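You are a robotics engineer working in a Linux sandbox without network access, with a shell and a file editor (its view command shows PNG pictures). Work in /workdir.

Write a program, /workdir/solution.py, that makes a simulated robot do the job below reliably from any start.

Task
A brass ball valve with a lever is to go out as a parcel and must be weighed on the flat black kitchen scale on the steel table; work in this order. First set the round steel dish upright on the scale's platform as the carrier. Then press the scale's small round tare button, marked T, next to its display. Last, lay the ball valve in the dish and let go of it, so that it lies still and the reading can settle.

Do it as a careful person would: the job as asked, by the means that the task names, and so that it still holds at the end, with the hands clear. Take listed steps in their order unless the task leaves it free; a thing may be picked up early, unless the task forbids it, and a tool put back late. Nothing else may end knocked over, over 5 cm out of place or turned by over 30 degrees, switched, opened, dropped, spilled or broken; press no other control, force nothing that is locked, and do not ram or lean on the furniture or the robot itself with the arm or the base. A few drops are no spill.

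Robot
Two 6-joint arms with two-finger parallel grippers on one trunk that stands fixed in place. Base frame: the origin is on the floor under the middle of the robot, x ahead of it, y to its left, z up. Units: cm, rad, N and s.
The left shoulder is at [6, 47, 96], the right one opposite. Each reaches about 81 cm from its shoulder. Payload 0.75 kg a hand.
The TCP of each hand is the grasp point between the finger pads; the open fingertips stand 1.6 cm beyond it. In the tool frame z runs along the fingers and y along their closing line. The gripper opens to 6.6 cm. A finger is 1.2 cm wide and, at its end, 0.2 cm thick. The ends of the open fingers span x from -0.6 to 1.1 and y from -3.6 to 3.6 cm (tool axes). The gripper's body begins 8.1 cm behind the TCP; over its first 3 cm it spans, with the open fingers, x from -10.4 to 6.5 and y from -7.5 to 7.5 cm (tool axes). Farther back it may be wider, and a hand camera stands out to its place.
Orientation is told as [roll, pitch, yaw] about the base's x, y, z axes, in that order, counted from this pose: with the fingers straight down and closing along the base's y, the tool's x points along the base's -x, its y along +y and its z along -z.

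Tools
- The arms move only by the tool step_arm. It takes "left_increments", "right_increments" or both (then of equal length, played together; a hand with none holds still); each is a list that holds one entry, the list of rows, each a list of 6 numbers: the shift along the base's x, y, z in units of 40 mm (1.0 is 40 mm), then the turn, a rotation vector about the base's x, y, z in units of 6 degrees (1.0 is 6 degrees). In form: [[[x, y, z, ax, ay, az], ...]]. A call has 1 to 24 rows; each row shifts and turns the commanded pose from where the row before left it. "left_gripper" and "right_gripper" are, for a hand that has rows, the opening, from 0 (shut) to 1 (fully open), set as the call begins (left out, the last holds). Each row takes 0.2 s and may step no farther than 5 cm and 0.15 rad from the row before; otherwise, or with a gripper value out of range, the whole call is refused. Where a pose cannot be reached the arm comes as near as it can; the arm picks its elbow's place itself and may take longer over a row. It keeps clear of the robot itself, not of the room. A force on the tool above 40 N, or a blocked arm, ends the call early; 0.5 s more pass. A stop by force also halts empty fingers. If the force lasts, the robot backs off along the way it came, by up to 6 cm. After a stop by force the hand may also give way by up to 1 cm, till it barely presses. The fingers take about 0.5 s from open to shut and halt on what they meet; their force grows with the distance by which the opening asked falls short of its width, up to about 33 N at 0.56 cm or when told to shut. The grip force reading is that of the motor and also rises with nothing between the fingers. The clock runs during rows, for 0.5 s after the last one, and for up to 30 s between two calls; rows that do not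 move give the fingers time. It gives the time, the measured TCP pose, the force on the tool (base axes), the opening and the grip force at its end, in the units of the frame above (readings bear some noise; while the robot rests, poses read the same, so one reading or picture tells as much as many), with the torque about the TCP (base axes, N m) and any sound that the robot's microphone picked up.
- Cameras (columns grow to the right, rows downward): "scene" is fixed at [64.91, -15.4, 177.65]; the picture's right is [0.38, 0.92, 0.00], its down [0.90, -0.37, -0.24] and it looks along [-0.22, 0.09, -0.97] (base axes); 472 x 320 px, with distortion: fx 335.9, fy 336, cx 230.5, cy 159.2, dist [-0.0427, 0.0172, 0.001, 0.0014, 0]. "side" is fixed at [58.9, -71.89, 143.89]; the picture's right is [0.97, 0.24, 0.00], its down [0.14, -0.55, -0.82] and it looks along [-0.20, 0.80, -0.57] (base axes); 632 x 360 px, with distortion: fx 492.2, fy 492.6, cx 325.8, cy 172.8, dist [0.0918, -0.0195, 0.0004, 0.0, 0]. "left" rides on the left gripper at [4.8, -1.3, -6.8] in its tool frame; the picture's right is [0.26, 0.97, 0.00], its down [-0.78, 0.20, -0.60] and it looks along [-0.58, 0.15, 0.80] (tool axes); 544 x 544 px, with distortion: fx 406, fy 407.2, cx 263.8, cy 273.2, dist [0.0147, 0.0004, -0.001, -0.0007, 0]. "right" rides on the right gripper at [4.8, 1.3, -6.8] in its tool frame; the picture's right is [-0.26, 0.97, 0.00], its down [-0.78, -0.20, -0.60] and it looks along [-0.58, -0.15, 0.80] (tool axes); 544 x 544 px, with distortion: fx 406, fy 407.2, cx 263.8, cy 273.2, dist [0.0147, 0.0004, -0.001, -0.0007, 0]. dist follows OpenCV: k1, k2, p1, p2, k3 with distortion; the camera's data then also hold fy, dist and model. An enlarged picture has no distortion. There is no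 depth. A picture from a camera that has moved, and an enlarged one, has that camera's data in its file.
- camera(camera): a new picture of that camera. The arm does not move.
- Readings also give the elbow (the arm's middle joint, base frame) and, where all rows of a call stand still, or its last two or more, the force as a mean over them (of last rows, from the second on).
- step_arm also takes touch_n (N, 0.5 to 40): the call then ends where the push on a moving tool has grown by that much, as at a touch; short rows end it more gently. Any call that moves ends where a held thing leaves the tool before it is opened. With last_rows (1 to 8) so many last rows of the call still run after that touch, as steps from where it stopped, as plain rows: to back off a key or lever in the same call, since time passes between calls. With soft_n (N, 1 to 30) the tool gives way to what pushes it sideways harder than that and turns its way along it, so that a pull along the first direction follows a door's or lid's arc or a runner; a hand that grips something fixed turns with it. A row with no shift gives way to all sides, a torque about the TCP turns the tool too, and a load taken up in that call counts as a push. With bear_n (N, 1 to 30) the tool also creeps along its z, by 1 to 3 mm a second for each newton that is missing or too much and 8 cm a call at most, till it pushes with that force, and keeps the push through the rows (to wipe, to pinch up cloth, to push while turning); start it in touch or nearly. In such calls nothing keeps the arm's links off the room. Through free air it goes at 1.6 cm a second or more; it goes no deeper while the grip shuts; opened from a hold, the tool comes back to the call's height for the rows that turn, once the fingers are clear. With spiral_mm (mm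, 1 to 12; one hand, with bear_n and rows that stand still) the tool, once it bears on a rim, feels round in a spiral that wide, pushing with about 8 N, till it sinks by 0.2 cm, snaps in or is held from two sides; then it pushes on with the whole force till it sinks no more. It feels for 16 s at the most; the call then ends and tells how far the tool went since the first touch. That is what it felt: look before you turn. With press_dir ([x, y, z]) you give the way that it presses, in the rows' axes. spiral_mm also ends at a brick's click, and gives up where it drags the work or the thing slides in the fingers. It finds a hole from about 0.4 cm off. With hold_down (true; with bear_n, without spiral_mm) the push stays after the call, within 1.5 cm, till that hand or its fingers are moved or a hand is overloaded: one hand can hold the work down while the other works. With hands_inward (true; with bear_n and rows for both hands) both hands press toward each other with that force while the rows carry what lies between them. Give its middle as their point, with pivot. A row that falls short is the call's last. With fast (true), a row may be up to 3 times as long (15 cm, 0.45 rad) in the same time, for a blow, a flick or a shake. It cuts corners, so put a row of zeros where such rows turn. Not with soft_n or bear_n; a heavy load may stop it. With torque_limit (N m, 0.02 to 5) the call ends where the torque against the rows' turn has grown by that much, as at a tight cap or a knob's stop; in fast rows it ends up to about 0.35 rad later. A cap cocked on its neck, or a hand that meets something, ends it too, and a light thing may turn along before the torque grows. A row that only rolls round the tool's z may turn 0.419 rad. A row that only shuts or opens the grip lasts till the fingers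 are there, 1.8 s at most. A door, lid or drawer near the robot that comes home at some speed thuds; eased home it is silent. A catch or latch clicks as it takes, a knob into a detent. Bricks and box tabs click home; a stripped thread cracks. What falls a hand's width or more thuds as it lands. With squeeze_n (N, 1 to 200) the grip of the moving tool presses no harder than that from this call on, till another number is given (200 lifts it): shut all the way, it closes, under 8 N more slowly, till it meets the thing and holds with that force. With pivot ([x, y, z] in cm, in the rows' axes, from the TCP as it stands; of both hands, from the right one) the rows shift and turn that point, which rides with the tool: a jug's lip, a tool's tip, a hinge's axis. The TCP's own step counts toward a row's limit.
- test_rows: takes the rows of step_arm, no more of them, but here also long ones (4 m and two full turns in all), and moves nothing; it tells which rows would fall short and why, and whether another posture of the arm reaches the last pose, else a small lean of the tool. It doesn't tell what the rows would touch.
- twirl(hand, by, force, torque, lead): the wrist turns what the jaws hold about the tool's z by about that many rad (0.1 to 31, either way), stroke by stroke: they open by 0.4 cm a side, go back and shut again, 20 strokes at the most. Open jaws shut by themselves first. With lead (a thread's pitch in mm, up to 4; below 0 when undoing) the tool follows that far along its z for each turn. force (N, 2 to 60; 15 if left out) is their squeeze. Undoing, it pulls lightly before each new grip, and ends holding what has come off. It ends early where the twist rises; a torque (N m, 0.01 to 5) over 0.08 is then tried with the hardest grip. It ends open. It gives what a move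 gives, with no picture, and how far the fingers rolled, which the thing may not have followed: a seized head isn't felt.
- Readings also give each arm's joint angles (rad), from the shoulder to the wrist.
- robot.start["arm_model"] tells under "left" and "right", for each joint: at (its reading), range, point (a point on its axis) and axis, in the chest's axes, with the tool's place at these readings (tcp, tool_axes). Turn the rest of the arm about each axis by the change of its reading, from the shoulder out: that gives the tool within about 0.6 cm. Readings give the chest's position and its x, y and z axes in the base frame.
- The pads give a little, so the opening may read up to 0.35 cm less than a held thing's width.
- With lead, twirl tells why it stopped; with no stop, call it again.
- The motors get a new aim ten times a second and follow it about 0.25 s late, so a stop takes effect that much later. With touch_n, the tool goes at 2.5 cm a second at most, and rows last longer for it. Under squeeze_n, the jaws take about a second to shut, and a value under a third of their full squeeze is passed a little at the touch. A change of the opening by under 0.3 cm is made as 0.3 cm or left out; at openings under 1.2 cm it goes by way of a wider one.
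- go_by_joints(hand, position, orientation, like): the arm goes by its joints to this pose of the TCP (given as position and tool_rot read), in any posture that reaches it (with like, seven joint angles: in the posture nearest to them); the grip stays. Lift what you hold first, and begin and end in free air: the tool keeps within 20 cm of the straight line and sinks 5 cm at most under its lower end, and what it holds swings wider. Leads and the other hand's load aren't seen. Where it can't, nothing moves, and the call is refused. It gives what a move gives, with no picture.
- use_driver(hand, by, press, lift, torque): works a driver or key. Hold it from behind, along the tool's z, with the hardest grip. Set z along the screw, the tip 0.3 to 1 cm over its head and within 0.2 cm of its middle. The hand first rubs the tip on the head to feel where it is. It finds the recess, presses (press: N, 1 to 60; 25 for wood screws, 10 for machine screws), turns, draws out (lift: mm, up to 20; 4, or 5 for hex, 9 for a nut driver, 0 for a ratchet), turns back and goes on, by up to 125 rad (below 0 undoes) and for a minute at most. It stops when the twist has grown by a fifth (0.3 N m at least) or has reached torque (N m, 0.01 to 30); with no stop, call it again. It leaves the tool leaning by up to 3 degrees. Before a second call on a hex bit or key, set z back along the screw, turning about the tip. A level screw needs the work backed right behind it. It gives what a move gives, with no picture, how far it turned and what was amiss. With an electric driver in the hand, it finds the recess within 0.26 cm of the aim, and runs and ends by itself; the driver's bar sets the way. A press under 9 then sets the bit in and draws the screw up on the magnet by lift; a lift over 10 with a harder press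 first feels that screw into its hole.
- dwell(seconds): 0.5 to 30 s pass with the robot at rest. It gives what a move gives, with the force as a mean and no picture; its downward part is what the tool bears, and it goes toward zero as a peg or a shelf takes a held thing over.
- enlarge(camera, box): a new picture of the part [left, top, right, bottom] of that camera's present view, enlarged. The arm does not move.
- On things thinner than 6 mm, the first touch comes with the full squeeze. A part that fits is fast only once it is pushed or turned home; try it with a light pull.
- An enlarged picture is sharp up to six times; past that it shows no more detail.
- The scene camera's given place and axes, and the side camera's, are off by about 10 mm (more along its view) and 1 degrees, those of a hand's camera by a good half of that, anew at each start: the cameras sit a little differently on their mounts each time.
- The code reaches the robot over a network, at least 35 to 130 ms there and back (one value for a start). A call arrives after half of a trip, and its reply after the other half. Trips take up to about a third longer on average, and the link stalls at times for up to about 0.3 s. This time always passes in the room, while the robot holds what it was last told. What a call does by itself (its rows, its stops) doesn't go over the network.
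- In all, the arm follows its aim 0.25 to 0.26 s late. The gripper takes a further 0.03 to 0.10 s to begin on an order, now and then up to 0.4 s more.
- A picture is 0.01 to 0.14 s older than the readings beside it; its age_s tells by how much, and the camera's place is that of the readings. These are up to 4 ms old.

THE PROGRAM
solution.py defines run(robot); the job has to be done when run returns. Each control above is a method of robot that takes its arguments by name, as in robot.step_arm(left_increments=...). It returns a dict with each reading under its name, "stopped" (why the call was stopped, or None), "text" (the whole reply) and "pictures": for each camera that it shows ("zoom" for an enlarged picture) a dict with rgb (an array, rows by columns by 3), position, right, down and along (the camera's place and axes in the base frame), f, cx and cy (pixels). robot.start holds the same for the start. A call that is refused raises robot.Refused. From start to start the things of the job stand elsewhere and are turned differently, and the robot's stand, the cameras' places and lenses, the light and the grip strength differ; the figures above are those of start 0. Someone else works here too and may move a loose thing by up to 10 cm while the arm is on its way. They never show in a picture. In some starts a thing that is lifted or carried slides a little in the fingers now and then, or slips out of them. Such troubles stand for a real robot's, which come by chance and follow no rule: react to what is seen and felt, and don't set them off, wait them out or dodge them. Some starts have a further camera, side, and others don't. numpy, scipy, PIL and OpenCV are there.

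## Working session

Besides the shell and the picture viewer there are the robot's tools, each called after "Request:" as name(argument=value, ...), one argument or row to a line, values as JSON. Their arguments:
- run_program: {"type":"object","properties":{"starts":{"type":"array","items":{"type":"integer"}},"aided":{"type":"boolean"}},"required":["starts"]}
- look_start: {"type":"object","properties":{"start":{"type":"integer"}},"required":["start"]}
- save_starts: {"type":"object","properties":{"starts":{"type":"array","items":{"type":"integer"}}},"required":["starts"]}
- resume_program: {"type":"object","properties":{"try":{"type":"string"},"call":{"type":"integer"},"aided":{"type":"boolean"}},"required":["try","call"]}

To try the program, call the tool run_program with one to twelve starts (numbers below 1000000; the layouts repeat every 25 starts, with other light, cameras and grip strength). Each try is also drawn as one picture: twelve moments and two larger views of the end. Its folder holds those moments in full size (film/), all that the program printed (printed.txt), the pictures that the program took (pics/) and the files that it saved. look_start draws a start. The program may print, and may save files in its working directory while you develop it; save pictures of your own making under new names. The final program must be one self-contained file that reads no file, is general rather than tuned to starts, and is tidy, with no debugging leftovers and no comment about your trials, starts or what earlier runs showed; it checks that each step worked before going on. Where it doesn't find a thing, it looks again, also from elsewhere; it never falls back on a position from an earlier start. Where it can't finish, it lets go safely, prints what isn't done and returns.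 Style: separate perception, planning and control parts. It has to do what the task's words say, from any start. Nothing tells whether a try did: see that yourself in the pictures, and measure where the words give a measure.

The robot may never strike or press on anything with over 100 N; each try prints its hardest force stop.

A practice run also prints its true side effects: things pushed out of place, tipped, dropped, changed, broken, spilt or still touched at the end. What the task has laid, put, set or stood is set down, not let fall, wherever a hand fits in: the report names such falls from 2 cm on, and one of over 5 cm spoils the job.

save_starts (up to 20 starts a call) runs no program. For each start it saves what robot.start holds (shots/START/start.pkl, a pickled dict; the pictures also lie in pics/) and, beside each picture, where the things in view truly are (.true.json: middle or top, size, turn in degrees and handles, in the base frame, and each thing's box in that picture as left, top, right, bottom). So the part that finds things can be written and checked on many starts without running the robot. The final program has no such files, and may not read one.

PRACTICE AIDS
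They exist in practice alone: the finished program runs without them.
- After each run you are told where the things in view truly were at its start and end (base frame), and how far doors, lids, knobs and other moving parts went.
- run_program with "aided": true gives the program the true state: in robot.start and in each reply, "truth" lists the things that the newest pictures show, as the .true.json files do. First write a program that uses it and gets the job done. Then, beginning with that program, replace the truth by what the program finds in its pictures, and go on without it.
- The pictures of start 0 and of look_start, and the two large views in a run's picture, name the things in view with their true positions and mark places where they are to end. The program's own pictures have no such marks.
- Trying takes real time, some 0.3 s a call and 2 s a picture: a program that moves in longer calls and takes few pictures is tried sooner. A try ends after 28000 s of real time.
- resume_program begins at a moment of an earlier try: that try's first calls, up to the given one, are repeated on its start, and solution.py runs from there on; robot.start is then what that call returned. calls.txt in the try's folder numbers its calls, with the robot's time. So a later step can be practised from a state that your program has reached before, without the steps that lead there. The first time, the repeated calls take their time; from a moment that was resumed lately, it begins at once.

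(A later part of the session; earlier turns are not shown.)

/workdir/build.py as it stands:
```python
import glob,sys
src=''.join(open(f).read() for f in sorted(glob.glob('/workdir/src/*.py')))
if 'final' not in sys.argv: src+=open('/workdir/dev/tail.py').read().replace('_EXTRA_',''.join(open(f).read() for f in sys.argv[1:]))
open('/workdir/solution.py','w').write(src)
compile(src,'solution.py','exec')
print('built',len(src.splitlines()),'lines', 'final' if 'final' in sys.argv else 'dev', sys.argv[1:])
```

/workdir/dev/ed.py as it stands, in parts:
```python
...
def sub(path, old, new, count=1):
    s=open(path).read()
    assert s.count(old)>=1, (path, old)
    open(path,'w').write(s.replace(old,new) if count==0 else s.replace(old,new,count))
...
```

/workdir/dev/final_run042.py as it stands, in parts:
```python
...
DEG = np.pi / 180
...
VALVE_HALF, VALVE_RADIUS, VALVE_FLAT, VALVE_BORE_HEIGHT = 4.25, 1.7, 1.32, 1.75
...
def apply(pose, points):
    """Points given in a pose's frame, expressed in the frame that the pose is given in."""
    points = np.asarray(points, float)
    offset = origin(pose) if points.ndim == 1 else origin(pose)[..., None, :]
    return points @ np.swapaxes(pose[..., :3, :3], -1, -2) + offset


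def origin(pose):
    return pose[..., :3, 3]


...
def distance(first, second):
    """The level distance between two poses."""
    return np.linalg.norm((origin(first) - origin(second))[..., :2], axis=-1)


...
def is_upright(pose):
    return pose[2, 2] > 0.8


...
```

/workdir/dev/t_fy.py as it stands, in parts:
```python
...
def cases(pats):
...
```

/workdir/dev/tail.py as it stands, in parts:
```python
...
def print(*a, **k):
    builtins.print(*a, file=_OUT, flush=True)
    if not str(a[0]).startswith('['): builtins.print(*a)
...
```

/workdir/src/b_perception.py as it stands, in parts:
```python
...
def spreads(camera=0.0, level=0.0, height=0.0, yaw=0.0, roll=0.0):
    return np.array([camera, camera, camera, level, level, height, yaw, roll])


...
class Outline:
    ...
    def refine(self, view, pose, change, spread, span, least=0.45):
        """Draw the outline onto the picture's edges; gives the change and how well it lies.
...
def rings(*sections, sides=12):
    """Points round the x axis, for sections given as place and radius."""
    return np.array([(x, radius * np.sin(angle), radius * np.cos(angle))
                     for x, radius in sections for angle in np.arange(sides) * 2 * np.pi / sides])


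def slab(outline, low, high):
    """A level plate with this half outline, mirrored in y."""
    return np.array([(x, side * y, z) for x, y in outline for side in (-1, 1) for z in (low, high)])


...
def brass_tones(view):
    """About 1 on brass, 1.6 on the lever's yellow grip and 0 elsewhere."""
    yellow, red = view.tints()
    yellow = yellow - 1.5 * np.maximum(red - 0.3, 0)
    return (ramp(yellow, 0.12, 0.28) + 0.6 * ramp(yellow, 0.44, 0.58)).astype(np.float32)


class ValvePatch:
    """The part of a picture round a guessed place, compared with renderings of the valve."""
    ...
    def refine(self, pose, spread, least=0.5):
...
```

```bash
cd /workdir; cat src/e_job.py
```

```text
# ======================================================================================== The job

class Scout:
    """Keeps the world up to date by looking."""

    def __init__(self, robot, body, world):
        self.eyes, self.body, self.arms, self.world = Eyes(robot), body, body.arms, world
        self.calibrated = False
        self.missed = {}

    def look(self, arm, target, reach, like=None):
        if arm.hand not in self.eyes.mounts:
            self.eyes.from_hand(arm)
        mount = self.eyes.mounts[arm.hand]
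        self.body.travel(arm, plan_viewpoint(arm, self.world, mount, target, reach, like))
        arm.set_opening(FULL_OPENING)
        return self.eyes.from_hand(arm)

    def sight(self, name, view, by_hand, target=None):
        camera = (1.5 if self.calibrated else 3.5) * DEG * by_hand
        height = 0.1 if self.calibrated and not by_hand else 0.5
        return sight(self.world, name, view, spreads(camera=camera, height=height), target)

    def note(self, name, view, by_hand, target=None):
        """Look for a thing in a view and keep its place; tells whether it was found."""
        fit = self.sight(name, view, by_hand, target)
        if fit:
            setattr(self.world, name, fit.pose)
        return bool(fit)

    def note_bottle(self, views):
        pose = find_bottle(views, self.world.table)
        if pose is not None:
            self.world.bottle = pose

    def survey(self, by_hand=False):
        """Find all three things from home: by the fixed cameras if they can, unless by_hand."""
        self.body.go_home()
        missing = ["scale", "dish", "valve"]
        for camera in self.eyes.fixed:
            if missing and not by_hand:
                view = self.eyes.from_room(camera)
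                missing = [name for name in missing if not self.note(name, view, False)]
        for name in missing:
            self.search(name)
        if not self.calibrated:
            self.calibrate()

    def search(self, name):
        """Sweep the table with the hands' cameras for a thing, beginning at its last place."""
        last = getattr(self.world, name)
        places = [] if last is None else [origin(last)]
        places += [np.array((x, y, self.world.table)) for y in (0, -22, 22) for x in (46, 66)]
        for place in places:
            view = self.look(self.body.nearest_arm(shift(*place)), place, 36.0)
            found = self.note(name, view, True, place)
            self.body.go_home()
            if found:
                return
        raise Setback(f"the {name} is nowhere to be seen")

    def calibrate(self):
        """Learn from the scale how each hand's camera and the fixed ones truly stand."""
        world, poses = self.world, {}
        self.note_bottle([self.eyes.from_hand(arm) for arm in self.arms.values()])
        for hand, arm in self.arms.items():
            for reach in (34.0, 44.0):
                view = past(self.look(arm, origin(world.scale), reach), "dish", world.dish)
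                fit = find_scale(view, world.scale, spreads(4 * DEG, 1.6, 0.9, 0.6 * DEG))
                if fit and hand in self.eyes.proven:
                    break
            else:
                raise Setback(f"the {hand} camera doesn't show its fingers and the scale clearly")
            arm.skew = rotation_between(arm.measured(), twisted(arm.pose(), fit.camera_turn))
            poses[hand] = fit.pose
            self.body.go_home()
        world.scale = poses[self.body.nearest_arm(world.scale).hand]
        world.table = world.scale[2, 3] - SCALE_HEIGHT
        for camera in list(self.eyes.fixed):
            self.eyes.register(camera, world.scale)
        world.dish = None
        self.calibrated = True
        self.survey()
        hand_views = [self.eyes.from_hand(arm) for arm in self.arms.values()]
        self.note_bottle([*self.eyes.latest.values(), *hand_views])

    def inspect(self, arm, name):
        """Measure a thing, and a bottle that stands near it, with the hand that is to handle it."""
        world = self.world
        if world.bottle is not None and distance(world.bottle, getattr(world, name)) < 20:
            self.note_bottle([self.look(arm, apply(world.bottle, (0, 0, 4.0)), 32.0)])
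        for reach in {"dish": (27.0, 38.0), "valve": (21.0, 34.0)}[name]:
            if self.note(name, self.look(arm, origin(getattr(world, name)), reach), True):
                return
        raise Setback(f"the {name} is no longer where it was seen")

    def follow(self, name, arm, in_front=None):
        """Check that a thing near the hand is still in its place, and refine that; gives its shift.

        in_front is the name and pose of a thing that hides a part of it. Where the hand sees too
        little, the fixed cameras do the check. A thing that was missed at a place before, and has
        been found there again since, is taken to be there.
        """
        last, missed = getattr(self.world, name), False
        for camera in (arm.hand, *self.eyes.fixed):
            view = self.eyes.past_hand(camera, arm)
            view = past(view, *in_front) if in_front else view
            if can_follow(name, view, last):
                pose = follow(name, view, last)
                if pose is not None and camera == arm.hand:
                    setattr(self.world, name, pose)
                    return shift(*(origin(pose) - origin(last))[:2], 0)
                missed = pose is None or distance(pose, last) > 1.3
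                if not (missed and in_front):
                    break
        if missed and (name not in self.missed or distance(self.missed[name], last) > 2):
            self.missed[name] = last
            raise Setback(f"the {name} is not where it was seen")
        return np.eye(4)

    def display_is_zero(self, expected):
        """Read the display; None if it can't be read.

        A hand's camera decides, unless a fixed one already sees what is expected.
        """
        middle = apply(self.world.scale, DISPLAY)
        for camera in self.eyes.latest:
            view = self.eyes.close_up(camera, middle, 9.0)
            fit = view and self.sight("scale", view, False)
            if fit and read_display(view, fit.pose) == expected:
                return expected
        view = self.look(self.arms[plan_press(self.arms, self.world)[0]], middle, 20.0)
        fit = self.sight("scale", view, True)
        self.body.go_home()
        if fit:
            view.pose = twisted(view.pose, fit.camera_turn, view.pivot)
        return fit and read_display(view, fit.pose)


class Job:
    """The steps. Each round looks how things stand and does what is next, or does it again."""
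    MOST_ROUNDS, MOST_SETBACKS = 36, 16

    def __init__(self, robot):
        self.robot, self.world = robot, World()
        self.body = Body(robot, self.world)
        self.arms = self.body.arms
        self.scout = Scout(robot, self.body, self.world)
        self.placed = self.tared = self.laid = False
        self.clicks = 0  # how often the button had clicked when the scale was tared
        self.spins = 0  # how often the valve has been swung round on the table
        self.lowered = set()  # the things that were set down at their goal, not let fall there
        self.load = None  # while a thing is held: the arm, the grip and where it may be set down

    def run(self):
        setbacks = 0
        for _ in range(self.MOST_ROUNDS):
            try:
                self.let_go()
                if self.step():
                    print("Done: the valve lies in the dish on the tared scale.")
                    return
            except (Setback, self.robot.Refused) as setback:
                print("Setback:", setback)
                setbacks += 1
                if setbacks == self.MOST_SETBACKS:
                    break
        with contextlib.suppress(Setback, self.robot.Refused):
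            self.let_go()
            self.body.go_home()
        steps = {"setting the dish on the scale": self.placed, "taring the scale": self.tared,
                 "laying the valve in the dish": self.laid}
        print("Not done:", ", ".join(step for step, done in steps.items() if not done))

    def at_goal(self):
        """The things that were set down at their goal and are seen to be there."""
        seen = {"dish": self.world.dish_is_placed(2.2 if self.tared else 1.6),
                "valve": self.world.valve_is_in_dish()}
        return {name for name in self.lowered if seen[name]}

    def step(self):
        """Look how things stand and do the next thing; tells whether all is done."""
        self.scout.survey()
        if self.at_goal() != self.lowered:
            self.scout.survey(by_hand=True)
        self.world.prove_top()
        self.placed = "dish" in self.at_goal()
        self.tared &= self.placed and self.body.clicks() == self.clicks
        if not self.tared and self.world.valve_is_in_the_way():
            self.handle("valve", aside=True)
        elif not self.placed:
            self.handle("dish")
        elif not self.tared:
            self.tare()
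        elif "valve" not in self.at_goal():
            self.handle("valve")
        else:
            self.robot.dwell(seconds=2.0)
            self.tared = self.laid = not self.scout.display_is_zero(expected=False)
        return self.laid

    def tare(self):
        world = self.world
        hand, tool = plan_press(self.arms, world)
        arm = self.arms[hand]
        view = self.scout.look(arm, apply(world.scale, np.add(DISPLAY, BUTTON) / 2), 20.0, tool)
        if not self.scout.note("scale", view, True):
            raise Setback("the scale is no longer where it was seen")
        tool = plan_press({hand: arm}, world)[1]
        arm.set_opening(0.0)
        self.body.travel(arm, shift(0, 0, 4.0) @ tool)
        tool = self.scout.follow("scale", arm, ("dish", world.dish)) @ tool
        arm.move([shift(0, 0, 1.2) @ tool], 0.7, tolerance=0.3)
        earlier = self.body.clicks()
        arm.feel_down(shift(0, 0, -1.0) @ tool, 0.8)
        arm.move([shift(0, 0, 4.0) @ tool], 1.0)
        self.body.go_home()
        self.clicks, zero = self.body.clicks(), self.scout.display_is_zero(expected=True)
        self.tared = self.clicks > earlier if zero is None else zero
        if not self.tared:
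            raise Setback("the scale did not take the tare")

    def handle(self, name, aside=False):
        """Bring the dish or the valve a step nearer to its goal, or put it aside."""
        plan = plan_handling(self.arms, self.world, name, aside, self.spins)
        arm = self.arms[plan.hand] if plan else self.body.nearest_arm(getattr(self.world, name))
        for _ in self.arms:
            self.scout.inspect(arm, name)
            plan = plan_handling(self.arms, self.world, name, aside, self.spins, arm.hand)
            if not plan:
                raise Setback(f"no hand can take the {name} where it is")
            if plan.hand == arm.hand:
                break
            self.body.go_home()
            arm = self.arms[plan.hand]
        if isinstance(plan, Spin):
            self.spin(arm, plan.path)
        else:
            self.take(arm, plan.grip)
            self.put(arm, plan.grip, plan.place, plan.final)

    def approach(self, arm, name, tool, opening, exact=False):
        """Bring the hand to a pose given in a thing's level frame, watching the thing meanwhile."""
        arm.set_opening(opening)
        self.body.travel(arm, backed_off(self.world.frame(name) @ tool))
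        for share, tolerance in ((0.45, np.inf), (0.0, 0.45), (0.0, 0.3))[:3 if exact else 2]:
            self.scout.follow(name, arm)
            goal = self.world.frame(name) @ tool
            arm.move([blend(goal, backed_off(goal), share)], 0.8, tolerance)

    def spin(self, arm, path):
        self.approach(arm, "valve", path[0], 0.0)
        self.spins += 1
        tools = self.world.frame("valve") @ path
        arm.move(tools[1:], 0.45)
        arm.move([shift(0, 0, 0.5) @ tools[-1] @ shift(0, 0, -2.0), backed_off(tools[-1])], 1.0)

    def take(self, arm, grip):
        self.approach(arm, grip.name, grip.take, grip.opening, exact=grip.slight)
        tool = self.world.frame(grip.name) @ grip.lift
        self.load = arm, grip, tool
        self.lowered.discard(grip.name)
        arm.set_opening(0.0)
        width = arm.width()
        if not grip.width[0] < width < grip.width[1]:
            raise Setback(f"the fingers did not shut on the {grip.name} as they should")
        arm.loaded = True
        arm.move([grip.raised(tool)], 0.7, tolerance=0.7)
        if not arm.holds_something() or abs(arm.width() - width) > 0.35:
            raise Setback(f"the {grip.name} slipped as it was lifted")

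    def put(self, arm, grip, place, final):
        name, world = grip.name, self.world
        self.body.travel(arm, grip.raised(place @ grip.hold, final), grip, tolerance=0.7)
        if not arm.holds_something():
            raise Setback(f"the {name} slipped out of the fingers")
        if final:
            held = name, world.carried_to(name, arm.pose() @ inverse(grip.hold))
            place = self.scout.follow("scale" if name == "dish" else "dish", arm, held) @ place
        self.load = arm, grip, place @ grip.hold
        self.let_go()
        if final:
            self.lowered.add(name)

    def let_go(self):
        """Set down what a hand holds, and bring hands that are among the things up out of them."""
        if self.load:
            arm, grip, tool = self.load
            opening = grip.release if arm.loaded else grip.opening
            if arm.loaded:
                if arm.holds_something():
                    self.set_down(arm, grip, tool)
                self.world.leave_under(grip.name, arm.pose() @ inverse(grip.hold))
            arm.ease()
            arm.set_opening(opening)
            self.load = None
            arm.move([backed_off(arm.pose())], 1.0)
        for arm in self.arms.values():
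            if arm.pose()[2, 3] < self.world.table + 4.5:
                arm.move([backed_off(arm.pose())], 1.0)

    def set_down(self, arm, grip, tool):
        """Lower a held thing till it rests: at the given pose if it can, else where it is."""
        if distance(arm.pose(), tool) > 2.0:
            try:
                self.body.travel(arm, grip.raised(tool), grip)
            except Setback:
                tool = shift(0, 0, tool[2, 3] - arm.pose()[2, 3]) @ arm.pose()
        arm.feel_down(shift(0, 0, -1.5) @ tool, 0.6)


def run(robot):
    Job(robot).run()
```

```bash
cd /workdir; sed -n 225,420p src/b_perception.py
```

```text
    ends = [(arcs[i - 1][-1], arcs[i][0]) for i in range(4)]
    sides = [line(a, b, int(np.linalg.norm(a - b) / step)) for a, b in ends]
    return sides + (arcs if radius else [])


def scale_outline(eye=None):
    """The scale's top; given the eye (scale frame), without edges that show their flank."""
    rim = rounded_box(np.zeros(3), SCALE_HALF, SCALE_CORNER, 0.45)
    if eye is not None:
        rim = [c for c in rim
               if np.cross(c[-1] - c[0], eye - c[0])[2] > -np.linalg.norm(c[-1] - c[0])]
    window = rounded_box(np.array(DISPLAY), DISPLAY_HALF, 0.0, 0.25)
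    return Outline(*[(curve, 1) for curve in rim], *[(curve, -1) for curve in window])


def dish_outline(eye):
    """The dish's rim, and as much of its floor's edge as the eye (dish frame) sees over the rim."""
    floor = circle((0, 0, DISH_FLOOR_HEIGHT), DISH_FLOOR, 90)
    over_rim = floor + (eye - floor) * DISH_DEPTH / (eye[2] - DISH_FLOOR_HEIGHT)
    seen = np.flatnonzero(np.linalg.norm(over_rim[:-1, :2], axis=1) < DISH_RIM - 0.3)
    return Outline((circle((0, 0, DISH_HEIGHT), DISH_RIM, 110), 0),
                   *[(floor[i:i + 2], 0) for i in seen])


def finger_outline(opening):
    """The edges of both fingers that the hand's camera sees against the room (tool frame)."""
    curves, inset = [], (0.15, 0, 0)
    for side, corners in zip((1, -1), finger_corners(opening, (0.0, 0.3, 2.6, 4.0))):
        curves += [(line(corners[1, 1, 1], corners[2, 1, 1], 23), side),
                   (line(corners[0, 0, 0] + inset, corners[0, 1, 0] - inset, 12), side),
                   (line(corners[3, 0, 0], corners[1, 0, 0], 25), side)]
    return Outline(*curves)


def rings(*sections, sides=12):
    """Points round the x axis, for sections given as place and radius."""
    return np.array([(x, radius * np.sin(angle), radius * np.cos(angle))
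                     for x, radius in sections for angle in np.arange(sides) * 2 * np.pi / sides])


def slab(outline, low, high):
    """A level plate with this half outline, mirrored in y."""
    return np.array([(x, side * y, z) for x, y in outline for side in (-1, 1) for z in (low, high)])


# The valve's convex parts (two nuts, body, stem, lever, grip), each with its tone in brass_tones.
VALVE_PARTS = (
    (rings((-VALVE_HALF, 1.38), (-4.1, 1.53), (-1.72, 1.53), sides=6), 1.0),
    (rings((1.72, 1.53), (4.1, 1.53), (VALVE_HALF, 1.38), sides=6), 1.0),
    (rings((-1.72, 1.15), (-0.6, VALVE_RADIUS), (0.6, VALVE_RADIUS), (1.72, 1.15)), 0.0),
    (rings((1.5, 0.75), (2.7, 0.75), (3.45, 0.5), sides=8)[:, ::-1], 0.0),
    (slab(((0.0, 0.7), (1.63, 0.7)), 2.7, 2.9), 0.0),
    (slab(((1.63, 0.81), (3.55, 0.81), (4.1, 0.57), (4.35, 0.2)), 2.95, 3.45), 1.6),
)


def ramp(values, low, high):
    return np.clip((values - low) / (high - low), 0, 1)


def brass_tones(view):
    """About 1 on brass, 1.6 on the lever's yellow grip and 0 elsewhere."""
    yellow, red = view.tints()
    yellow = yellow - 1.5 * np.maximum(red - 0.3, 0)
    return (ramp(yellow, 0.12, 0.28) + 0.6 * ramp(yellow, 0.44, 0.58)).astype(np.float32)


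class ValvePatch:
    """The part of a picture round a guessed place, compared with renderings of the valve."""
    SIZE, PIXELS_PER_CM = 256, 14.0

    def __init__(self, view, tones, place):
        self.view = view
        self.zoom = self.PIXELS_PER_CM / view.pixels_per_cm(place)
        self.corner = view.pixels(place) - self.SIZE / 2 / self.zoom
        warp = np.c_[self.zoom * np.eye(2), -self.zoom * self.corner]
        trust = view.clear * (1 - 0.7 * ramp(view.rgb.min(2), 200, 235) * (tones < 0.5))
        self.tones, self.trust = (
            cv2.pyrDown(cv2.warpAffine(image.astype(np.float32), warp, (self.SIZE, self.SIZE)))
            for image in (tones, trust))

    def render(self, relative):
        image = np.zeros((self.SIZE, self.SIZE), np.float32)
        parts = [(apply(relative, points), tone) for points, tone in VALVE_PARTS]
        for points, tone in sorted(parts, key=lambda part: -np.linalg.norm(part[0].mean(0))):
            pixels = ((self.view.pinhole(points) - self.corner) * self.zoom).clip(-2000, 2000)
            hull = cv2.convexHull((16 * pixels).astype(np.int32))
            cv2.fillConvexPoly(image, hull, tone, cv2.LINE_8, 4)
        return cv2.pyrDown(image)

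    def likeness(self, pose, change, least):
        """How well the valve covers the patch; less, where under the share least of it shows."""
        drawn = self.render(self.view.relative(pose, change))
        near = cv2.GaussianBlur(drawn, (0, 0), 9) > 0.01
        weight = self.trust * np.where(near, 1.0, 0.3)
        shown = (drawn * (self.trust > 0.1)).sum() / (drawn.sum() + 1e-6)
        overlap = 2 * (weight * drawn * self.tones).sum()
        total = (weight * (drawn ** 2 + self.tones ** 2)).sum() + 1e-6
        return min(1, shown / least) * overlap / total

    def slide(self, pose):
        """The pose moved over the table to where it best covers the patch, and its merit."""
        drawn = cv2.pyrDown(self.render(self.view.relative(pose, np.zeros(8))))[12:-12, 12:-12]
        tones, trust = (cv2.pyrDown(image) for image in (self.tones * self.trust, self.trust))
        merit = (2 * cv2.matchTemplate(tones, drawn, cv2.TM_CCORR)
                 - cv2.matchTemplate(trust, drawn ** 2, cv2.TM_CCORR))
        _, best, _, where = cv2.minMaxLoc(merit)
        pixel = self.view.pixels(origin(pose)) + (np.array(where) - 12) * 4 / self.zoom
        return best, shift(*(self.view.on_level(pixel, pose[2, 3]) - origin(pose))) @ pose

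    def refine(self, pose, spread, least=0.5):
        reach = self.view.focal[0] / self.view.pixels_per_cm(origin(pose))
        change = np.zeros(8)
        for blur in (3.0, 3.0, 2.0, 2.0, 1.4, 1.4, 1.0, 1.0, 1.0):
            def misses(changes):
                return np.array([cv2.GaussianBlur(self.trust * (self.render(relative) - self.tones),
                                                  (0, 0), blur).ravel()
                                 for relative in self.view.relative(pose, changes)]) * blur / 4

            steps = 0.07 * blur * np.array([*[1 / reach] * 3, 1, 1, 1, 0.3, 0.4])
            change = solve(misses, change, spread, steps)
        return Sighting(displaced(pose, change), change[:3], self.likeness(pose, change, least))


def fit_valve(view, tones, place, spread):
    """The best fit of the valve near a place, standing on its foot or lying on a side."""
    patch = ValvePatch(view, tones, place)
    fits = []
    for roll, count, doubt in ((0.0, 3, 0.0), (105 * DEG, 1, 0.03), (-105 * DEG, 1, 0.03)):
        poses = shift(*place) @ turn("z", np.arange(0, 360, 15) * DEG) @ turn("x", roll)
        seeds = sorted(map(patch.slide, poses), key=lambda seed: -seed[0])[:count]
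        free = spread + spreads(yaw=30 * DEG, roll=20 * DEG if roll else 0.0)
        for _, pose in seeds:
            fit = patch.refine(pose, free)
            fits.append(replace(fit, score=fit.score - doubt))
    return best_of(fits)


def brass_places(view, tones, height):
    """Places on a level where brass shows, each fit for the valve's middle; likeliest first."""
    count, _, stats, centres = cv2.connectedComponentsWithStats(
        ((tones > 0.6) & (view.clear > 0)).astype(np.uint8))
    places = view.on_level(centres[1:], height + 0.8)
    areas = np.array([stats[i + 1, cv2.CC_STAT_AREA] / view.pixels_per_cm(places[i]) ** 2
                      for i in range(count - 1)])
    groups = []
    free = (areas > 0.3) & (areas < 60) & (abs(places[:, 0] - 58) < 40) & (abs(places[:, 1]) < 65)
    while free.any() and len(groups) < 8:
        largest = np.flatnonzero(free)[areas[free].argmax()]
        apart = np.linalg.norm(centres[1:] - centres[1 + largest], axis=1)
        group = free & (apart < 8 * view.pixels_per_cm(places[largest]))
        middle = np.average(centres[1:][group], 0, np.sqrt(areas[group]))
        groups.append(view.on_level(middle, height + 0.8) - (0, 0, 0.8))
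        free &= ~group
    return groups


def find_valve(view, guess, spread, anywhere):
    """The valve near a guess, or anywhere at its height, or None.

    Other brass fittings resemble it, so a fit has to be better where nothing tells its place.
    It may be worse in a coarse picture, where the lever can lose its colour.
    """
    tones, coarse = brass_tones(view), view.pixels_per_cm(origin(guess)) < 6.5
    fits = [fit_valve(view, tones, place, spread + spreads(level=3.0))
            for place in brass_places(view, tones, guess[2, 3])
            if anywhere or distance(shift(*place), guess) < STRAY]
    return best_of(fits, 0.78 if anywhere else 0.55 if coarse else 0.7)


def fit_dish(view, guess, spread):
    """The best fit of the dish within twice the spread of a guess."""
    outline = dish_outline(apply(inverse(guess), origin(view.pose)))
    rough = outline.fit(view, guess, spread, samples=int(8000 + 150 * spread[3] ** 2))
    outline = dish_outline(apply(inverse(rough.pose), origin(view.pose)))
    start = np.r_[rough.camera_turn, origin(rough.pose) - origin(guess), 0, 0]
    change, score = outline.refine(view, guess, start, spread, 3.0)
    return Sighting(displaced(guess, change), change[:3], score)


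def find_dish(view, world, guess, spread, reach):
    """The dish close to a guess or else within twice the reach, however it rests there, or None."""
    level = shift(*origin(guess)[:2], world.table)
    farther = (fit_dish(view, rest, spread + spreads(level=reach)).pose
               for rest in (level, *world.dish_rests(guess)))
    for place in itertools.chain([guess], farther):
        fit = best_of((fit_dish(view, rest, spread + spreads(level=1.2))
                       for rest in world.dish_rests(place)), 0.55)
        if fit:
            return fit
    return None


def find_scale(view, guess, spread):
    """The scale within twice the spread of a guess, or None."""
    if spread[6] > 10 * DEG:
```

```bash
cd /workdir; sed -n 420,627p src/b_perception.py; cat dev/t_fy4.py
```

```text
    if spread[6] > 10 * DEG:
        rough = scale_outline().fit(view, guess, spread, int(20000 + 500 * spread[3] ** 2), 1.3)
        near = np.minimum(spread, spreads(np.inf, 1.0, np.inf, 3 * DEG))
        return best_of(find_scale(view, rough.pose @ turn("z", way), near) for way in (0, np.pi))
    fit = scale_outline(apply(inverse(guess), origin(view.pose))).fit(view, guess, spread)
    window = Outline(*[(c, -1) for c in rounded_box(np.array(DISPLAY), DISPLAY_HALF, 0.0, 0.25)])
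    found = window.edges(view, view.relative(fit.pose, np.r_[fit.camera_turn, np.zeros(5)]), 2.0)[3]
    return fit if fit.score > 0.55 and found.mean() > 0.5 else None


def find_fingers(view, tool, opening):
    """The tool near its reading, by the fingers in its own camera's view, or None."""
    searches = (spreads(0.4 * DEG, 0.6, 0.6), 6000), (spreads(0.6 * DEG, 1.0, 1.0), 30000)
    outline = finger_outline(opening)
    return best_of((outline.fit(view, tool, *search, 0.3) for search in searches), 0.7)


def redness(view):
    yellow, red = view.tints()
    return ramp(red - np.maximum(yellow, 0), 0.35, 0.7)


def bottle_likeness(view, red, poses):
    """For each pose, how well the bottle's flanks and foot part what is red from what isn't."""
    eye = apply(inverse(poses), origin(view.pose))
    borders = [(side, z, 0.97) for side in (-90, 90) for z in (0.8, 2.0, 3.2, 12.5, 14.0)]
    borders += [(side, 0.1, 0.9) for side in (-50, -25, 0, 25, 50)]
    side, z, width = np.array(borders).T
    angle = np.arctan2(eye[:, 1], eye[:, 0])[:, None] + side * DEG
    outward = np.stack([np.cos(angle), np.sin(angle), 0 * angle], -1)
    half = np.r_[BOTTLE_HALF, 0]
    edge = outward * half ** 2 * (width / np.linalg.norm(outward * half, axis=-1))[..., None]
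    edge[..., 2] = z
    contrast, seen = 0.0, True
    for step, sign in ((-0.7, 0.5), (-0.3, 0.5), (0.3, -0.5), (0.8, -0.5)):
        pixels = view.pixels(apply(poses, edge + step * outward))
        contrast = contrast + sign * view.lookup(red, pixels)
        seen = seen & (view.lookup(view.clear, pixels) > 0)
    return (contrast * seen).sum(1) / np.maximum(seen.sum(1), 11)


def find_bottle(views, table):
    """The pose of the red bottle that suits all the views best, or None."""
    reds = [redness(view) for view in views]
    x, y = grid(np.arange(30, 95, 0.4), np.arange(-65, 55, 0.4))
    feet = np.stack([x, y, np.full(len(x), table)], -1)
    near = [view.lookup(cv2.dilate(red, np.ones((9, 9))), view.pixels(feet + (0, 0, 1))) > 0.5
            for view, red in zip(views, reds)]
    feet = feet[np.any(near, 0)]
    if not len(feet):
        return None
    index, yaw = grid(np.arange(len(feet)), np.arange(0, 180, 20) * DEG)
    poses = shift(*feet[index].T) @ turn("z", yaw)
    scores = np.array([bottle_likeness(view, red, poses) for view, red in zip(views, reds)])
    best = scores.sum(0).argmax()
    return poses[best] if scores[:, best].max() > 0.4 else None


def read_display(view, scale):
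    """Whether the display shows "0 g"; None where it is unclear or the dish juts over it."""
    down, right = grid(np.arange(1.05, -1.05, -0.025), np.arange(2.85, -2.85, -0.025))
    points = apply(scale, DISPLAY + np.stack([down, right, 0 * down], -1))
    if not view.shows(points).all():
        return None
    pixels = view.pixels(points).astype(np.float32).reshape(len(np.unique(down)), -1, 2)
    grey = cv2.remap(view.rgb.mean(2), pixels[..., 0], pixels[..., 1], cv2.INTER_LINEAR)
    grey = cv2.GaussianBlur(grey, (0, 0), 1.2)
    depth = cv2.morphologyEx(grey, cv2.MORPH_BLACKHAT, np.ones((19, 19)))
    ink = (depth > max(0.5 * np.percentile(depth, 98), 8)).astype(np.uint8)
    _, labels, stats, _ = cv2.connectedComponentsWithStats(ink)
    glyphs = sorted((left, i) for i, (left, _, _, _, area) in enumerate(stats) if i and area > 90)
    if len(glyphs) < 2 or ink[0].sum() > 20:
        return None
    first = labels == glyphs[0][1]
    loops, links = cv2.findContours(first.astype(np.uint8), cv2.RETR_CCOMP, cv2.CHAIN_APPROX_NONE)
    holes = [cv2.boundingRect(loop)[3] for loop, link in zip(loops, links[0]) if link[3] >= 0]
    return len(glyphs) == 2 and max(holes, default=0) > 0.55 * first.any(1).sum()


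def past(view, name, pose):
    """The view without what the dish, the valve or a hand hides."""
    if name == "dish":
        points = thing_balls("dish")[0] * (1.08, 1.08, 1.05)
    elif name == "valve":
        points = 1.15 * np.concatenate([part for part, _ in VALVE_PARTS])
    else:
        centres, radii, _ = hand_balls(FULL_OPENING)
        ways = np.r_[np.eye(3), -np.eye(3)]
        points = np.concatenate([centres + np.outer(radii, way) for way in ways])
    return view.covered(apply(pose, points))


def outline_in(view, name, pose):
    eye = apply(inverse(pose), origin(view.pose))
    return dish_outline(eye) if name == "dish" else scale_outline(eye)


def can_follow(name, view, last):
    """Whether enough of a thing would show in a view to tell if it is still there."""
    if name == "valve":
        return True
    return view.shows(apply(last, outline_in(view, name, last).points)).mean() > 0.15


def follow(name, view, last):
    """A thing's pose close to its last one, or None if it isn't there.

    The valve keeps its heading, which a close and low view tells poorly.
    """
    if name == "valve":
        free = spreads(0.3 * DEG, 0.8, 0.4, roll=0.0 if is_upright(last) else 10 * DEG)
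        fit = ValvePatch(view, brass_tones(view), origin(last)).refine(last, free, least=0.1)
        return fit.pose if fit.score > 0.76 and distance(fit.pose, last) < 3.0 else None
    free = spreads(0.3 * DEG, 0.7, 0.25, 1 * DEG * (name == "scale"))
    fit = outline_in(view, name, last).fit(view, last, free, 6000, 0.3, least=0.2)
    return fit.pose if fit.score > 0.5 else None


def sight(world, name, view, spread, target=None):
    """A thing in a view, or None: sought round a target, else its last place, else anywhere."""
    last = getattr(world, name)
    anywhere = last is None and target is None
    guess = shift(53, 0, 0) if anywhere else last.copy() if target is None else shift(*target)
    wide = 20.0 if anywhere else STRAY / 2
    if name == "scale":
        if world.dish is not None:
            view = past(view, "dish", world.dish)
        guess[2, 3] = world.table + SCALE_HEIGHT
        fit = last is not None and find_scale(view, last, spread + spreads(level=1.2, yaw=1 * DEG))
        return fit or find_scale(view, guess, spreads(spread[0], wide, 0.8, 90 * DEG))
    if name == "dish":
        return find_dish(view, world, guess, spread, wide)
    for _ in range(2):
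        guess[2, 3] = world.valve_height(guess)
        fit = find_valve(view, guess, spread, anywhere)
        if not fit or abs(world.valve_height(fit.pose) - guess[2, 3]) < 0.5:
            break
        guess = fit.pose.copy()
    return fit


class Eyes:
    """Takes pictures and keeps what has been learnt of the cameras' true places."""

    def __init__(self, robot):
        self.robot = robot
        self.fixed = {name: np.eye(4) for name in ("scene", "side")
                      if name in robot.start["pictures"]}
        self.latest = {}
        self.mounts = {}
        self.proven = set()  # the hands whose camera's mount has been measured

    def corrected(self, camera, picture):
        view = View(picture)
        view.pose = self.fixed[camera] @ view.pose
        view.pivot = origin(view.pose)
        return view

    def from_room(self, camera):
        picture = self.robot.camera(camera=camera)["pictures"][camera]
        self.latest[camera] = self.corrected(camera, picture)
        return self.latest[camera]

    def close_up(self, camera, point, radius):
        """An enlarged view of a fixed camera round a point, or None if it doesn't show it."""
        whole = self.latest[camera]
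        if not whole.shows(point):
            return None
        size = np.array(whole.size)
        half = size * min(radius * whole.pixels_per_cm(point) / size[1], 0.5)
        centre = whole.pixels(point).clip(half, size - half)
        box = [int(value) for value in (*(centre - half), *(centre + half))]
        picture = self.robot.enlarge(camera=camera, box=box)["pictures"]["zoom"]
        return self.corrected(camera, picture)

    def register(self, camera, scale):
        """Correct a fixed camera's place, so that it sees the scale where a hand has seen it.

        A camera that can't make the scale out, as in glare, is not relied on any more.
        """
        view = self.from_room(camera)
        fit = find_scale(view, scale, spreads(camera=0.7 * DEG, level=1.4, height=1.2))
        if fit:
            pose = shift(*(origin(scale) - origin(fit.pose))) @ twisted(view.pose, fit.camera_turn)
            self.fixed[camera] = pose @ inverse(view.pose) @ self.fixed[camera]
            view.pose, view.pivot = pose, origin(pose)
        else:
            del self.fixed[camera], self.latest[camera]

    def from_hand(self, arm):
        """A hand's view; the first that shows the fingers clearly tells how the camera sits."""
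        view = View(self.robot.camera(camera=arm.hand)["pictures"][arm.hand])
        if arm.hand not in self.proven:
            fit = find_fingers(view, arm.measured(), arm.width())
            if fit:
                self.proven.add(arm.hand)
            fit = fit or Sighting(arm.measured(), np.zeros(3), 0.0)
            self.mounts[arm.hand] = inverse(fit.pose) @ twisted(view.pose, fit.camera_turn)
        view.pose, view.pivot = arm.pose() @ self.mounts[arm.hand], origin(arm.pose())
        for finger in finger_corners(arm.width(), (0.0, 5.5)):
            view = view.covered(apply(arm.pose(), finger.reshape(-1, 3)))
        return view

    def past_hand(self, camera, arm):
        """The view of a hand's own camera or of a fixed one, without what that hand hides."""
        if camera == arm.hand:
            return self.from_hand(arm)
        return past(self.from_room(camera), "hand", arm.pose())
exec(open('/workdir/dev/t_fy.py').read().split("if __name__")[0])
ims=[];rows=[]
for r,n,v,w,T,P in cases(sys.argv[1:]):
    last=w.valve; tones=brass_tones(v)
    f=ValvePatch(v,tones,origin(last)).refine(last,spreads(.3*DEG,.8,.4,0,0 if is_upright(last) else 10*DEG),.1)
    if 0.5<f.score<0.83 and is_upright(last) and np.linalg.norm(origin(P)-origin(last))<5:
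        print(r,n,'%.2f'%f.score,origin(f.pose)-origin(last))
        ims.append(np.vstack([cv2.resize(i,(300,300)) for i in (drawvalve(v,f,crop=False),np.dstack([(tones*150).astype(np.uint8)]*3))]))
cv2.imwrite('/workdir/v/p.png',np.hstack(ims[:5]))
```

```bash
cd /workdir; cat dev/t_fy.py; echo ------; cat dev/t_fy3.py; ls runs | tail -30; cat dev/ed.py
```

```text
exec(open('/workdir/dev/lib.py').read())
def cases(pats):
    for pat in pats:
      for r in sorted(glob.glob('/workdir/runs/'+pat+'/log.pkl')):
        r=r.split('/')[-2]; L=log(r)
        for n,(nm,x) in enumerate(L,1):
            if nm=='camera' and x['args']['camera'] in HANDS and x['world']['valve'] is not None and not x.get('load') and x['args']['camera'] in x['mounts']:
                P=twisted(rpose(x['state'],x['args']['camera']),x['skew'][x['args']['camera']])
                if np.linalg.norm(origin(P)-origin(x['world']['valve']))<11 and P[2,3]<94:
                    v,w,T,cam=runview(L,n); yield r,n,v,w,T,P
if __name__=='__main__':
    ims=[]
    for r,n,v,w,T,P in cases(['046_start18']):
        last=w.valve; t=T['ball valve']; out=[]
        tones=brass_tones(v)
        last0=shift(*origin(last))@turn('z',(t['yaw']+2)*DEG)
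        for yaw in (10,0):
            f=ValvePatch(v,tones,origin(last)).refine(last0,spreads(.3*DEG,.8,.4,yaw*DEG),.1); out.append(f)
        print(r,n,' | '.join('score %.2f moved %s yawerr %.0f'%(f.score,origin(f.pose)-origin(last),(heading(f.pose)/DEG-t['yaw']+180)%360-180) for f in out))
        if n in (75,77,103,105,107): ims.append(np.vstack([cv2.resize(i,(300,300)) for i in (drawvalve(v,out[0],crop=False),drawvalve(v,out[1],crop=False),np.dstack([(tones*150).astype(np.uint8)]*3))]))
    cv2.imwrite('/workdir/v/p.png',np.hstack(ims))
------
exec(open('/workdir/dev/t_fy.py').read().split("if __name__")[0])
rows=[]; rng=np.random.default_rng(0)
for r,n,v,w,T,P in cases(['02[67]_*','036_*','04[56]_*']):
    last=w.valve; tones=brass_tones(v)
    sp=spreads(.3*DEG,.8,.4,0,0 if is_upright(last) else 10*DEG)
    good=ValvePatch(v,tones,origin(last)).refine(last,sp,.1)
    if good.score<.76: continue
    for _ in range(3):
        a=rng.uniform(0,6.3); d=rng.uniform(3,8); dy=rng.uniform(-.45,.45)
        g=shift(d*np.cos(a),d*np.sin(a),0)@good.pose@turn('z',dy)
        f=ValvePatch(v,tones,origin(g)).refine(g,sp,.1)
        rows.append((f.score,distance(f.pose,g),distance(f.pose,good.pose),dy/DEG,d))
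r=np.array(rows); q=r[(r[:,1]<3)&(r[:,0]>.55)]; print(len(r)); print(q[np.argsort(-q[:,0])][:40])
044_start27188
044_start273611
044_start31407
044_start388804
044_start448
044_start46221
044_start495022
044_start58003
044_start731113
044_start866623
045_start1
045_start12
046_start13
046_start15
046_start18
046_start21
046_start23
046_start24
046_start3
046_start7
047_start46221
048_start200
048_start206
048_start207
048_start209
048_start211
048_start217
048_start218
048_start223
048_start448
A='/workdir/src/a_common.py'; B='/workdir/src/b_perception.py'; C='/workdir/src/c_planning.py'; D='/workdir/src/d_control.py'; E='/workdir/src/e_job.py'
def sub(path, old, new, count=1):
    s=open(path).read()
    assert s.count(old)>=1, (path, old)
    open(path,'w').write(s.replace(old,new) if count==0 else s.replace(old,new,count))
def between(path, first, last, new):
    s=open(path).read(); i=s.index(first); j=len(s) if last is None else s.index(last,i+1)
    open(path,'w').write(s[:i]+new+s[j:])
```

```bash
cd /workdir; cat > dev/t_fy5.py <<'EOF'
exec(open('/workdir/dev/t_fy.py').read().split("if __name__")[0])
base=VALVE_PARTS
def variants():
    yield 'base',base
    for rad,tone in ((1.0,1.6),(1.15,1.6),(1.0,1.4)):
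        yield f'bore{rad},{tone}',base+tuple((rings((s*(VALVE_HALF+.01),rad)),tone) for s in (-1,1))
    under=(slab(((1.63, 0.81), (3.55, 0.81), (4.1, 0.57), (4.35, 0.2)), 2.9, 2.95), 0.0)
    yield 'bore+under',base+tuple((rings((s*(VALVE_HALF+.01),1.0)),1.6) for s in (-1,1))+(under,)
cs=list(cases(['048_*','046_*','047_*']))
print(len(cs))
res={}
for name,parts in variants():
    VALVE_PARTS=parts
    globals()['VALVE_PARTS']=parts
    rows=[]
    for r,n,v,w,T,P in cs:
        last=w.valve; tones=brass_tones(v)
        f=ValvePatch(v,tones,origin(last)).refine(last,spreads(.3*DEG,.8,.4,0,0 if is_upright(last) else 10*DEG),.1)
        z=P[:3,2]; lean=np.arccos(-z[2])/DEG; d=z[:2]/(np.linalg.norm(z[:2])+1e-9)
        rows.append((f.score,lean,np.linalg.norm(origin(P)-origin(last)),(origin(f.pose)-origin(last))[:2]@d,distance(f.pose,last),is_upright(last)))
    res[name]=np.array(rows)
    a=res[name]; ok=res['base'][:,0]>.55
    for lab,m in (('steep',ok&(a[:,1]<45)),('low',ok&(a[:,1]>=45)),('lowclose',ok&(a[:,1]>=45)&(a[:,2]<5))):
        print(name,lab,m.sum(),'score min %.2f p10 %.2f med %.2f  along mean %.2f sd %.2f'%(a[m,0].min(),np.percentile(a[m,0],10),np.median(a[m,0]),a[m,3].mean(),a[m,3].std()))
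EOF
time python dev/t_fy5.py
```

```text
113
base steep 54 score min 0.64 p10 0.82 med 0.94  along mean -0.09 sd 0.27
base low 51 score min 0.72 p10 0.81 med 0.89  along mean -0.00 sd 0.37
base lowclose 12 score min 0.72 p10 0.76 med 0.82  along mean 0.35 sd 0.32
bore1.0,1.6 steep 54 score min 0.66 p10 0.79 med 0.91  along mean -0.01 sd 0.33
bore1.0,1.6 low 51 score min 0.74 p10 0.82 med 0.92  along mean 0.18 sd 0.41
bore1.0,1.6 lowclose 12 score min 0.77 p10 0.79 med 0.86  along mean 0.54 sd 0.41
bore1.15,1.6 steep 54 score min 0.66 p10 0.79 med 0.90  along mean 0.02 sd 0.32
bore1.15,1.6 low 51 score min 0.74 p10 0.81 med 0.91  along mean 0.32 sd 0.42
bore1.15,1.6 lowclose 12 score min 0.77 p10 0.79 med 0.85  along mean 0.70 sd 0.41
bore1.0,1.4 steep 54 score min 0.66 p10 0.82 med 0.92  along mean -0.04 sd 0.30
bore1.0,1.4 low 51 score min 0.75 p10 0.82 med 0.91  along mean 0.11 sd 0.37
bore1.0,1.4 lowclose 12 score min 0.78 p10 0.80 med 0.86  along mean 0.41 sd 0.32
bore+under steep 54 score min 0.66 p10 0.78 med 0.91  along mean 0.00 sd 0.33
bore+under low 51 score min 0.74 p10 0.87 med 0.92  along mean 0.12 sd 0.32
bore+under lowclose 12 score min 0.89 p10 0.89 med 0.92  along mean 0.29 sd 0.11
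real	0m45.124s
user	0m46.689s
sys	0m8.136s
```

```bash
cd /workdir; python - <<'EOF'
s=open('dev/t_fy5.py').read()
i=s.index("    for rad,tone"); j=s.index("cs=list")
s=s[:i]+'''    under=(slab(((1.63, 0.81), (3.55, 0.81), (4.1, 0.57), (4.35, 0.2)), 2.9, 2.95), 0.0)
    yield 'under',base+(under,)
    for tone in (1.2,1.35):
        yield f'bore{tone}+under',base+tuple((rings((s*(VALVE_HALF+.01),1.0)),tone) for s in (-1,1))+(under,)
'''+s[j:]
s=s.replace("['048_*','046_*','047_*']","['048_*','046_*','047_*','036_*','027_*']")
open('dev/t_fy5.py','w').write(s)
EOF
time python dev/t_fy5.py
```

```text
185
base steep 114 score min 0.64 p10 0.87 med 0.94  along mean -0.07 sd 0.25
base low 63 score min 0.72 p10 0.79 med 0.89  along mean 0.02 sd 0.35
base lowclose 12 score min 0.72 p10 0.76 med 0.82  along mean 0.35 sd 0.32
under steep 114 score min 0.65 p10 0.83 med 0.94  along mean -0.06 sd 0.25
under low 63 score min 0.78 p10 0.86 med 0.89  along mean -0.02 sd 0.29
under lowclose 12 score min 0.86 p10 0.86 med 0.88  along mean 0.15 sd 0.16
bore1.2+under steep 114 score min 0.66 p10 0.83 med 0.94  along mean -0.05 sd 0.25
bore1.2+under low 63 score min 0.79 p10 0.86 med 0.92  along mean 0.01 sd 0.28
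bore1.2+under lowclose 12 score min 0.88 p10 0.89 med 0.91  along mean 0.14 sd 0.19
bore1.35+under steep 114 score min 0.66 p10 0.82 med 0.94  along mean -0.00 sd 0.26
bore1.35+under low 63 score min 0.76 p10 0.85 med 0.92  along mean 0.05 sd 0.30
bore1.35+under lowclose 12 score min 0.89 p10 0.90 med 0.92  along mean 0.19 sd 0.16
real	1m0.780s
user	1m0.659s
sys	0m13.269s
```

```bash
cd /workdir; cat >> dev/t_fy5.py <<'EOF'
a,b=res['base'],res['bore1.2+under']
for i in np.argsort(b[:,0]-a[:,0])[:22]: print(cs[i][0],cs[i][1],'%.2f -> %.2f lean %.0f dist %.1f upright %d'%(a[i,0],b[i,0],a[i,1],a[i,2],a[i,5]))
EOF
sed -i 's/for tone in (1.2,1.35)/for tone in (1.2,)/' dev/t_fy5.py; python dev/t_fy5.py | tail -22
```

```text
046_start3 152 0.94 -> 0.76 lean 33 dist 7.6 upright 0
027_start321 213 0.95 -> 0.81 lean 35 dist 3.5 upright 0
046_start3 150 0.94 -> 0.81 lean 33 dist 10.6 upright 0
046_start23 90 0.15 -> 0.04 lean 60 dist 9.3 upright 1
027_start321 211 0.95 -> 0.87 lean 35 dist 6.5 upright 0
048_start207 198 0.29 -> 0.24 lean 42 dist 9.3 upright 1
048_start211 92 0.93 -> 0.89 lean 42 dist 9.1 upright 1
027_start315 203 0.83 -> 0.80 lean 7 dist 4.7 upright 0
027_start315 183 0.89 -> 0.86 lean 21 dist 5.2 upright 1
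048_start223 223 0.92 -> 0.89 lean 28 dist 3.5 upright 1
048_start207 205 0.45 -> 0.43 lean 42 dist 9.1 upright 1
048_start223 120 0.92 -> 0.89 lean 28 dist 3.6 upright 1
027_start320 126 0.94 -> 0.91 lean 7 dist 4.7 upright 1
046_start15 119 0.95 -> 0.92 lean 28 dist 8.7 upright 1
048_start223 118 0.93 -> 0.91 lean 28 dist 7.2 upright 1
048_start223 221 0.94 -> 0.92 lean 28 dist 7.3 upright 1
046_start13 95 0.89 -> 0.87 lean 56 dist 9.1 upright 1
046_start18 91 0.83 -> 0.81 lean 54 dist 8.2 upright 1
036_start404 94 0.90 -> 0.88 lean 28 dist 8.6 upright 1
027_start315 181 0.93 -> 0.91 lean 21 dist 8.4 upright 1
048_start448 132 0.95 -> 0.94 lean 28 dist 3.7 upright 1
048_start207 165 0.90 -> 0.89 lean 28 dist 5.2 upright 0
```

```bash
cd /workdir; grep -n "def relative" -A8 src/b_perception.py; python - <<'EOF'
exec(open('dev/ed.py').read())
sub(B,'''# The valve's convex parts (two nuts, body, stem, lever, grip), each with its tone in brass_tones.
''','''# The valve's convex parts (two nuts, body, stem, lever, grip), each with its tone in brass_tones,
# and the grip's underside, which lies in the shade while the valve stands upright.
GRIP_OUTLINE = (1.63, 0.81), (3.55, 0.81), (4.1, 0.57), (4.35, 0.2)
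''')
sub(B,'''    (slab(((1.63, 0.81), (3.55, 0.81), (4.1, 0.57), (4.35, 0.2)), 2.95, 3.45), 1.6),
)
''','''    (slab(GRIP_OUTLINE, 2.95, 3.45), 1.6),
)
VALVE_SHADE = ((slab(GRIP_OUTLINE, 2.9, 2.95), 0.0),)
''')
sub(B,'''        parts = [(apply(relative, points), tone) for points, tone in VALVE_PARTS]
''','''        shade = VALVE_SHADE if is_upright(self.view.pose @ relative) else ()
        parts = [(apply(relative, points), tone) for points, tone in VALVE_PARTS + shade]
''')
EOF
python build.py; cat > dev/t_fy6.py <<'EOF'
exec(open('/workdir/dev/t_fy.py').read().split("if __name__")[0])
cs=list(cases(['048_*','046_*','047_*','036_*','027_*']))
keep=VALVE_SHADE
for name,sh in (('none',()),('shade',keep)):
    globals()['VALVE_SHADE']=sh
    rows=[]
    for r,n,v,w,T,P in cs:
        last=w.valve; tones=brass_tones(v)
        f=ValvePatch(v,tones,origin(last)).refine(last,spreads(.3*DEG,.8,.4,0,0 if is_upright(last) else 10*DEG),.1)
        z=P[:3,2]; lean=np.arccos(-z[2])/DEG; d=z[:2]/(np.linalg.norm(z[:2])+1e-9)
        rows.append((f.score,lean,np.linalg.norm(origin(P)-origin(last)),(origin(f.pose)-origin(last))[:2]@d))
    a=np.array(rows)
    if name=='none': ok=a[:,0]>.55
    for lab,m in (('steep',ok&(a[:,1]<45)),('low',ok&(a[:,1]>=45)),('lowclose',ok&(a[:,1]>=45)&(a[:,2]<5))):
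        print(name,lab,m.sum(),'score min %.2f p10 %.2f med %.2f  along mean %.2f sd %.2f'%(a[m,0].min(),np.percentile(a[m,0],10),np.median(a[m,0]),a[m,3].mean(),a[m,3].std()))
EOF
python dev/t_fy6.py
```

```text
52:    def relative(self, pose, change):
53-        """The thing's pose in the camera's frame, with both changed."""
54-        return inverse(twisted(self.pose, change[..., :3], self.pivot)) @ displaced(pose, change)
55-
56-    def pinhole(self, points):
57-        return self.centre + self.focal * points[..., :2] / np.maximum(points[..., 2:], 0.3)
58-
59-    def pixels(self, points):
60-        return self.pinhole(apply(inverse(self.pose), points))
built 1935 lines dev []
none steep 114 score min 0.64 p10 0.87 med 0.94  along mean -0.07 sd 0.25
none low 63 score min 0.72 p10 0.79 med 0.89  along mean 0.02 sd 0.35
none lowclose 12 score min 0.72 p10 0.76 med 0.82  along mean 0.35 sd 0.32
shade steep 114 score min 0.65 p10 0.87 med 0.94  along mean -0.07 sd 0.25
shade low 63 score min 0.78 p10 0.86 med 0.89  along mean -0.02 sd 0.29
shade lowclose 12 score min 0.86 p10 0.86 med 0.88  along mean 0.15 sd 0.16
```

```bash
cd /workdir; awk 'length>100' src/*.py; python build.py final; cp solution.py dev/final_run049.py; rm -rf src_run049; cp -r src src_run049; grep -n "truth\|pickle\|open(" solution.py; python -m pyflakes solution.py 2>&1 | head; wc -l solution.py
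```

```text
built 1841 lines final ['final']
python3.13: No module named pyflakes
1841 solution.py
```

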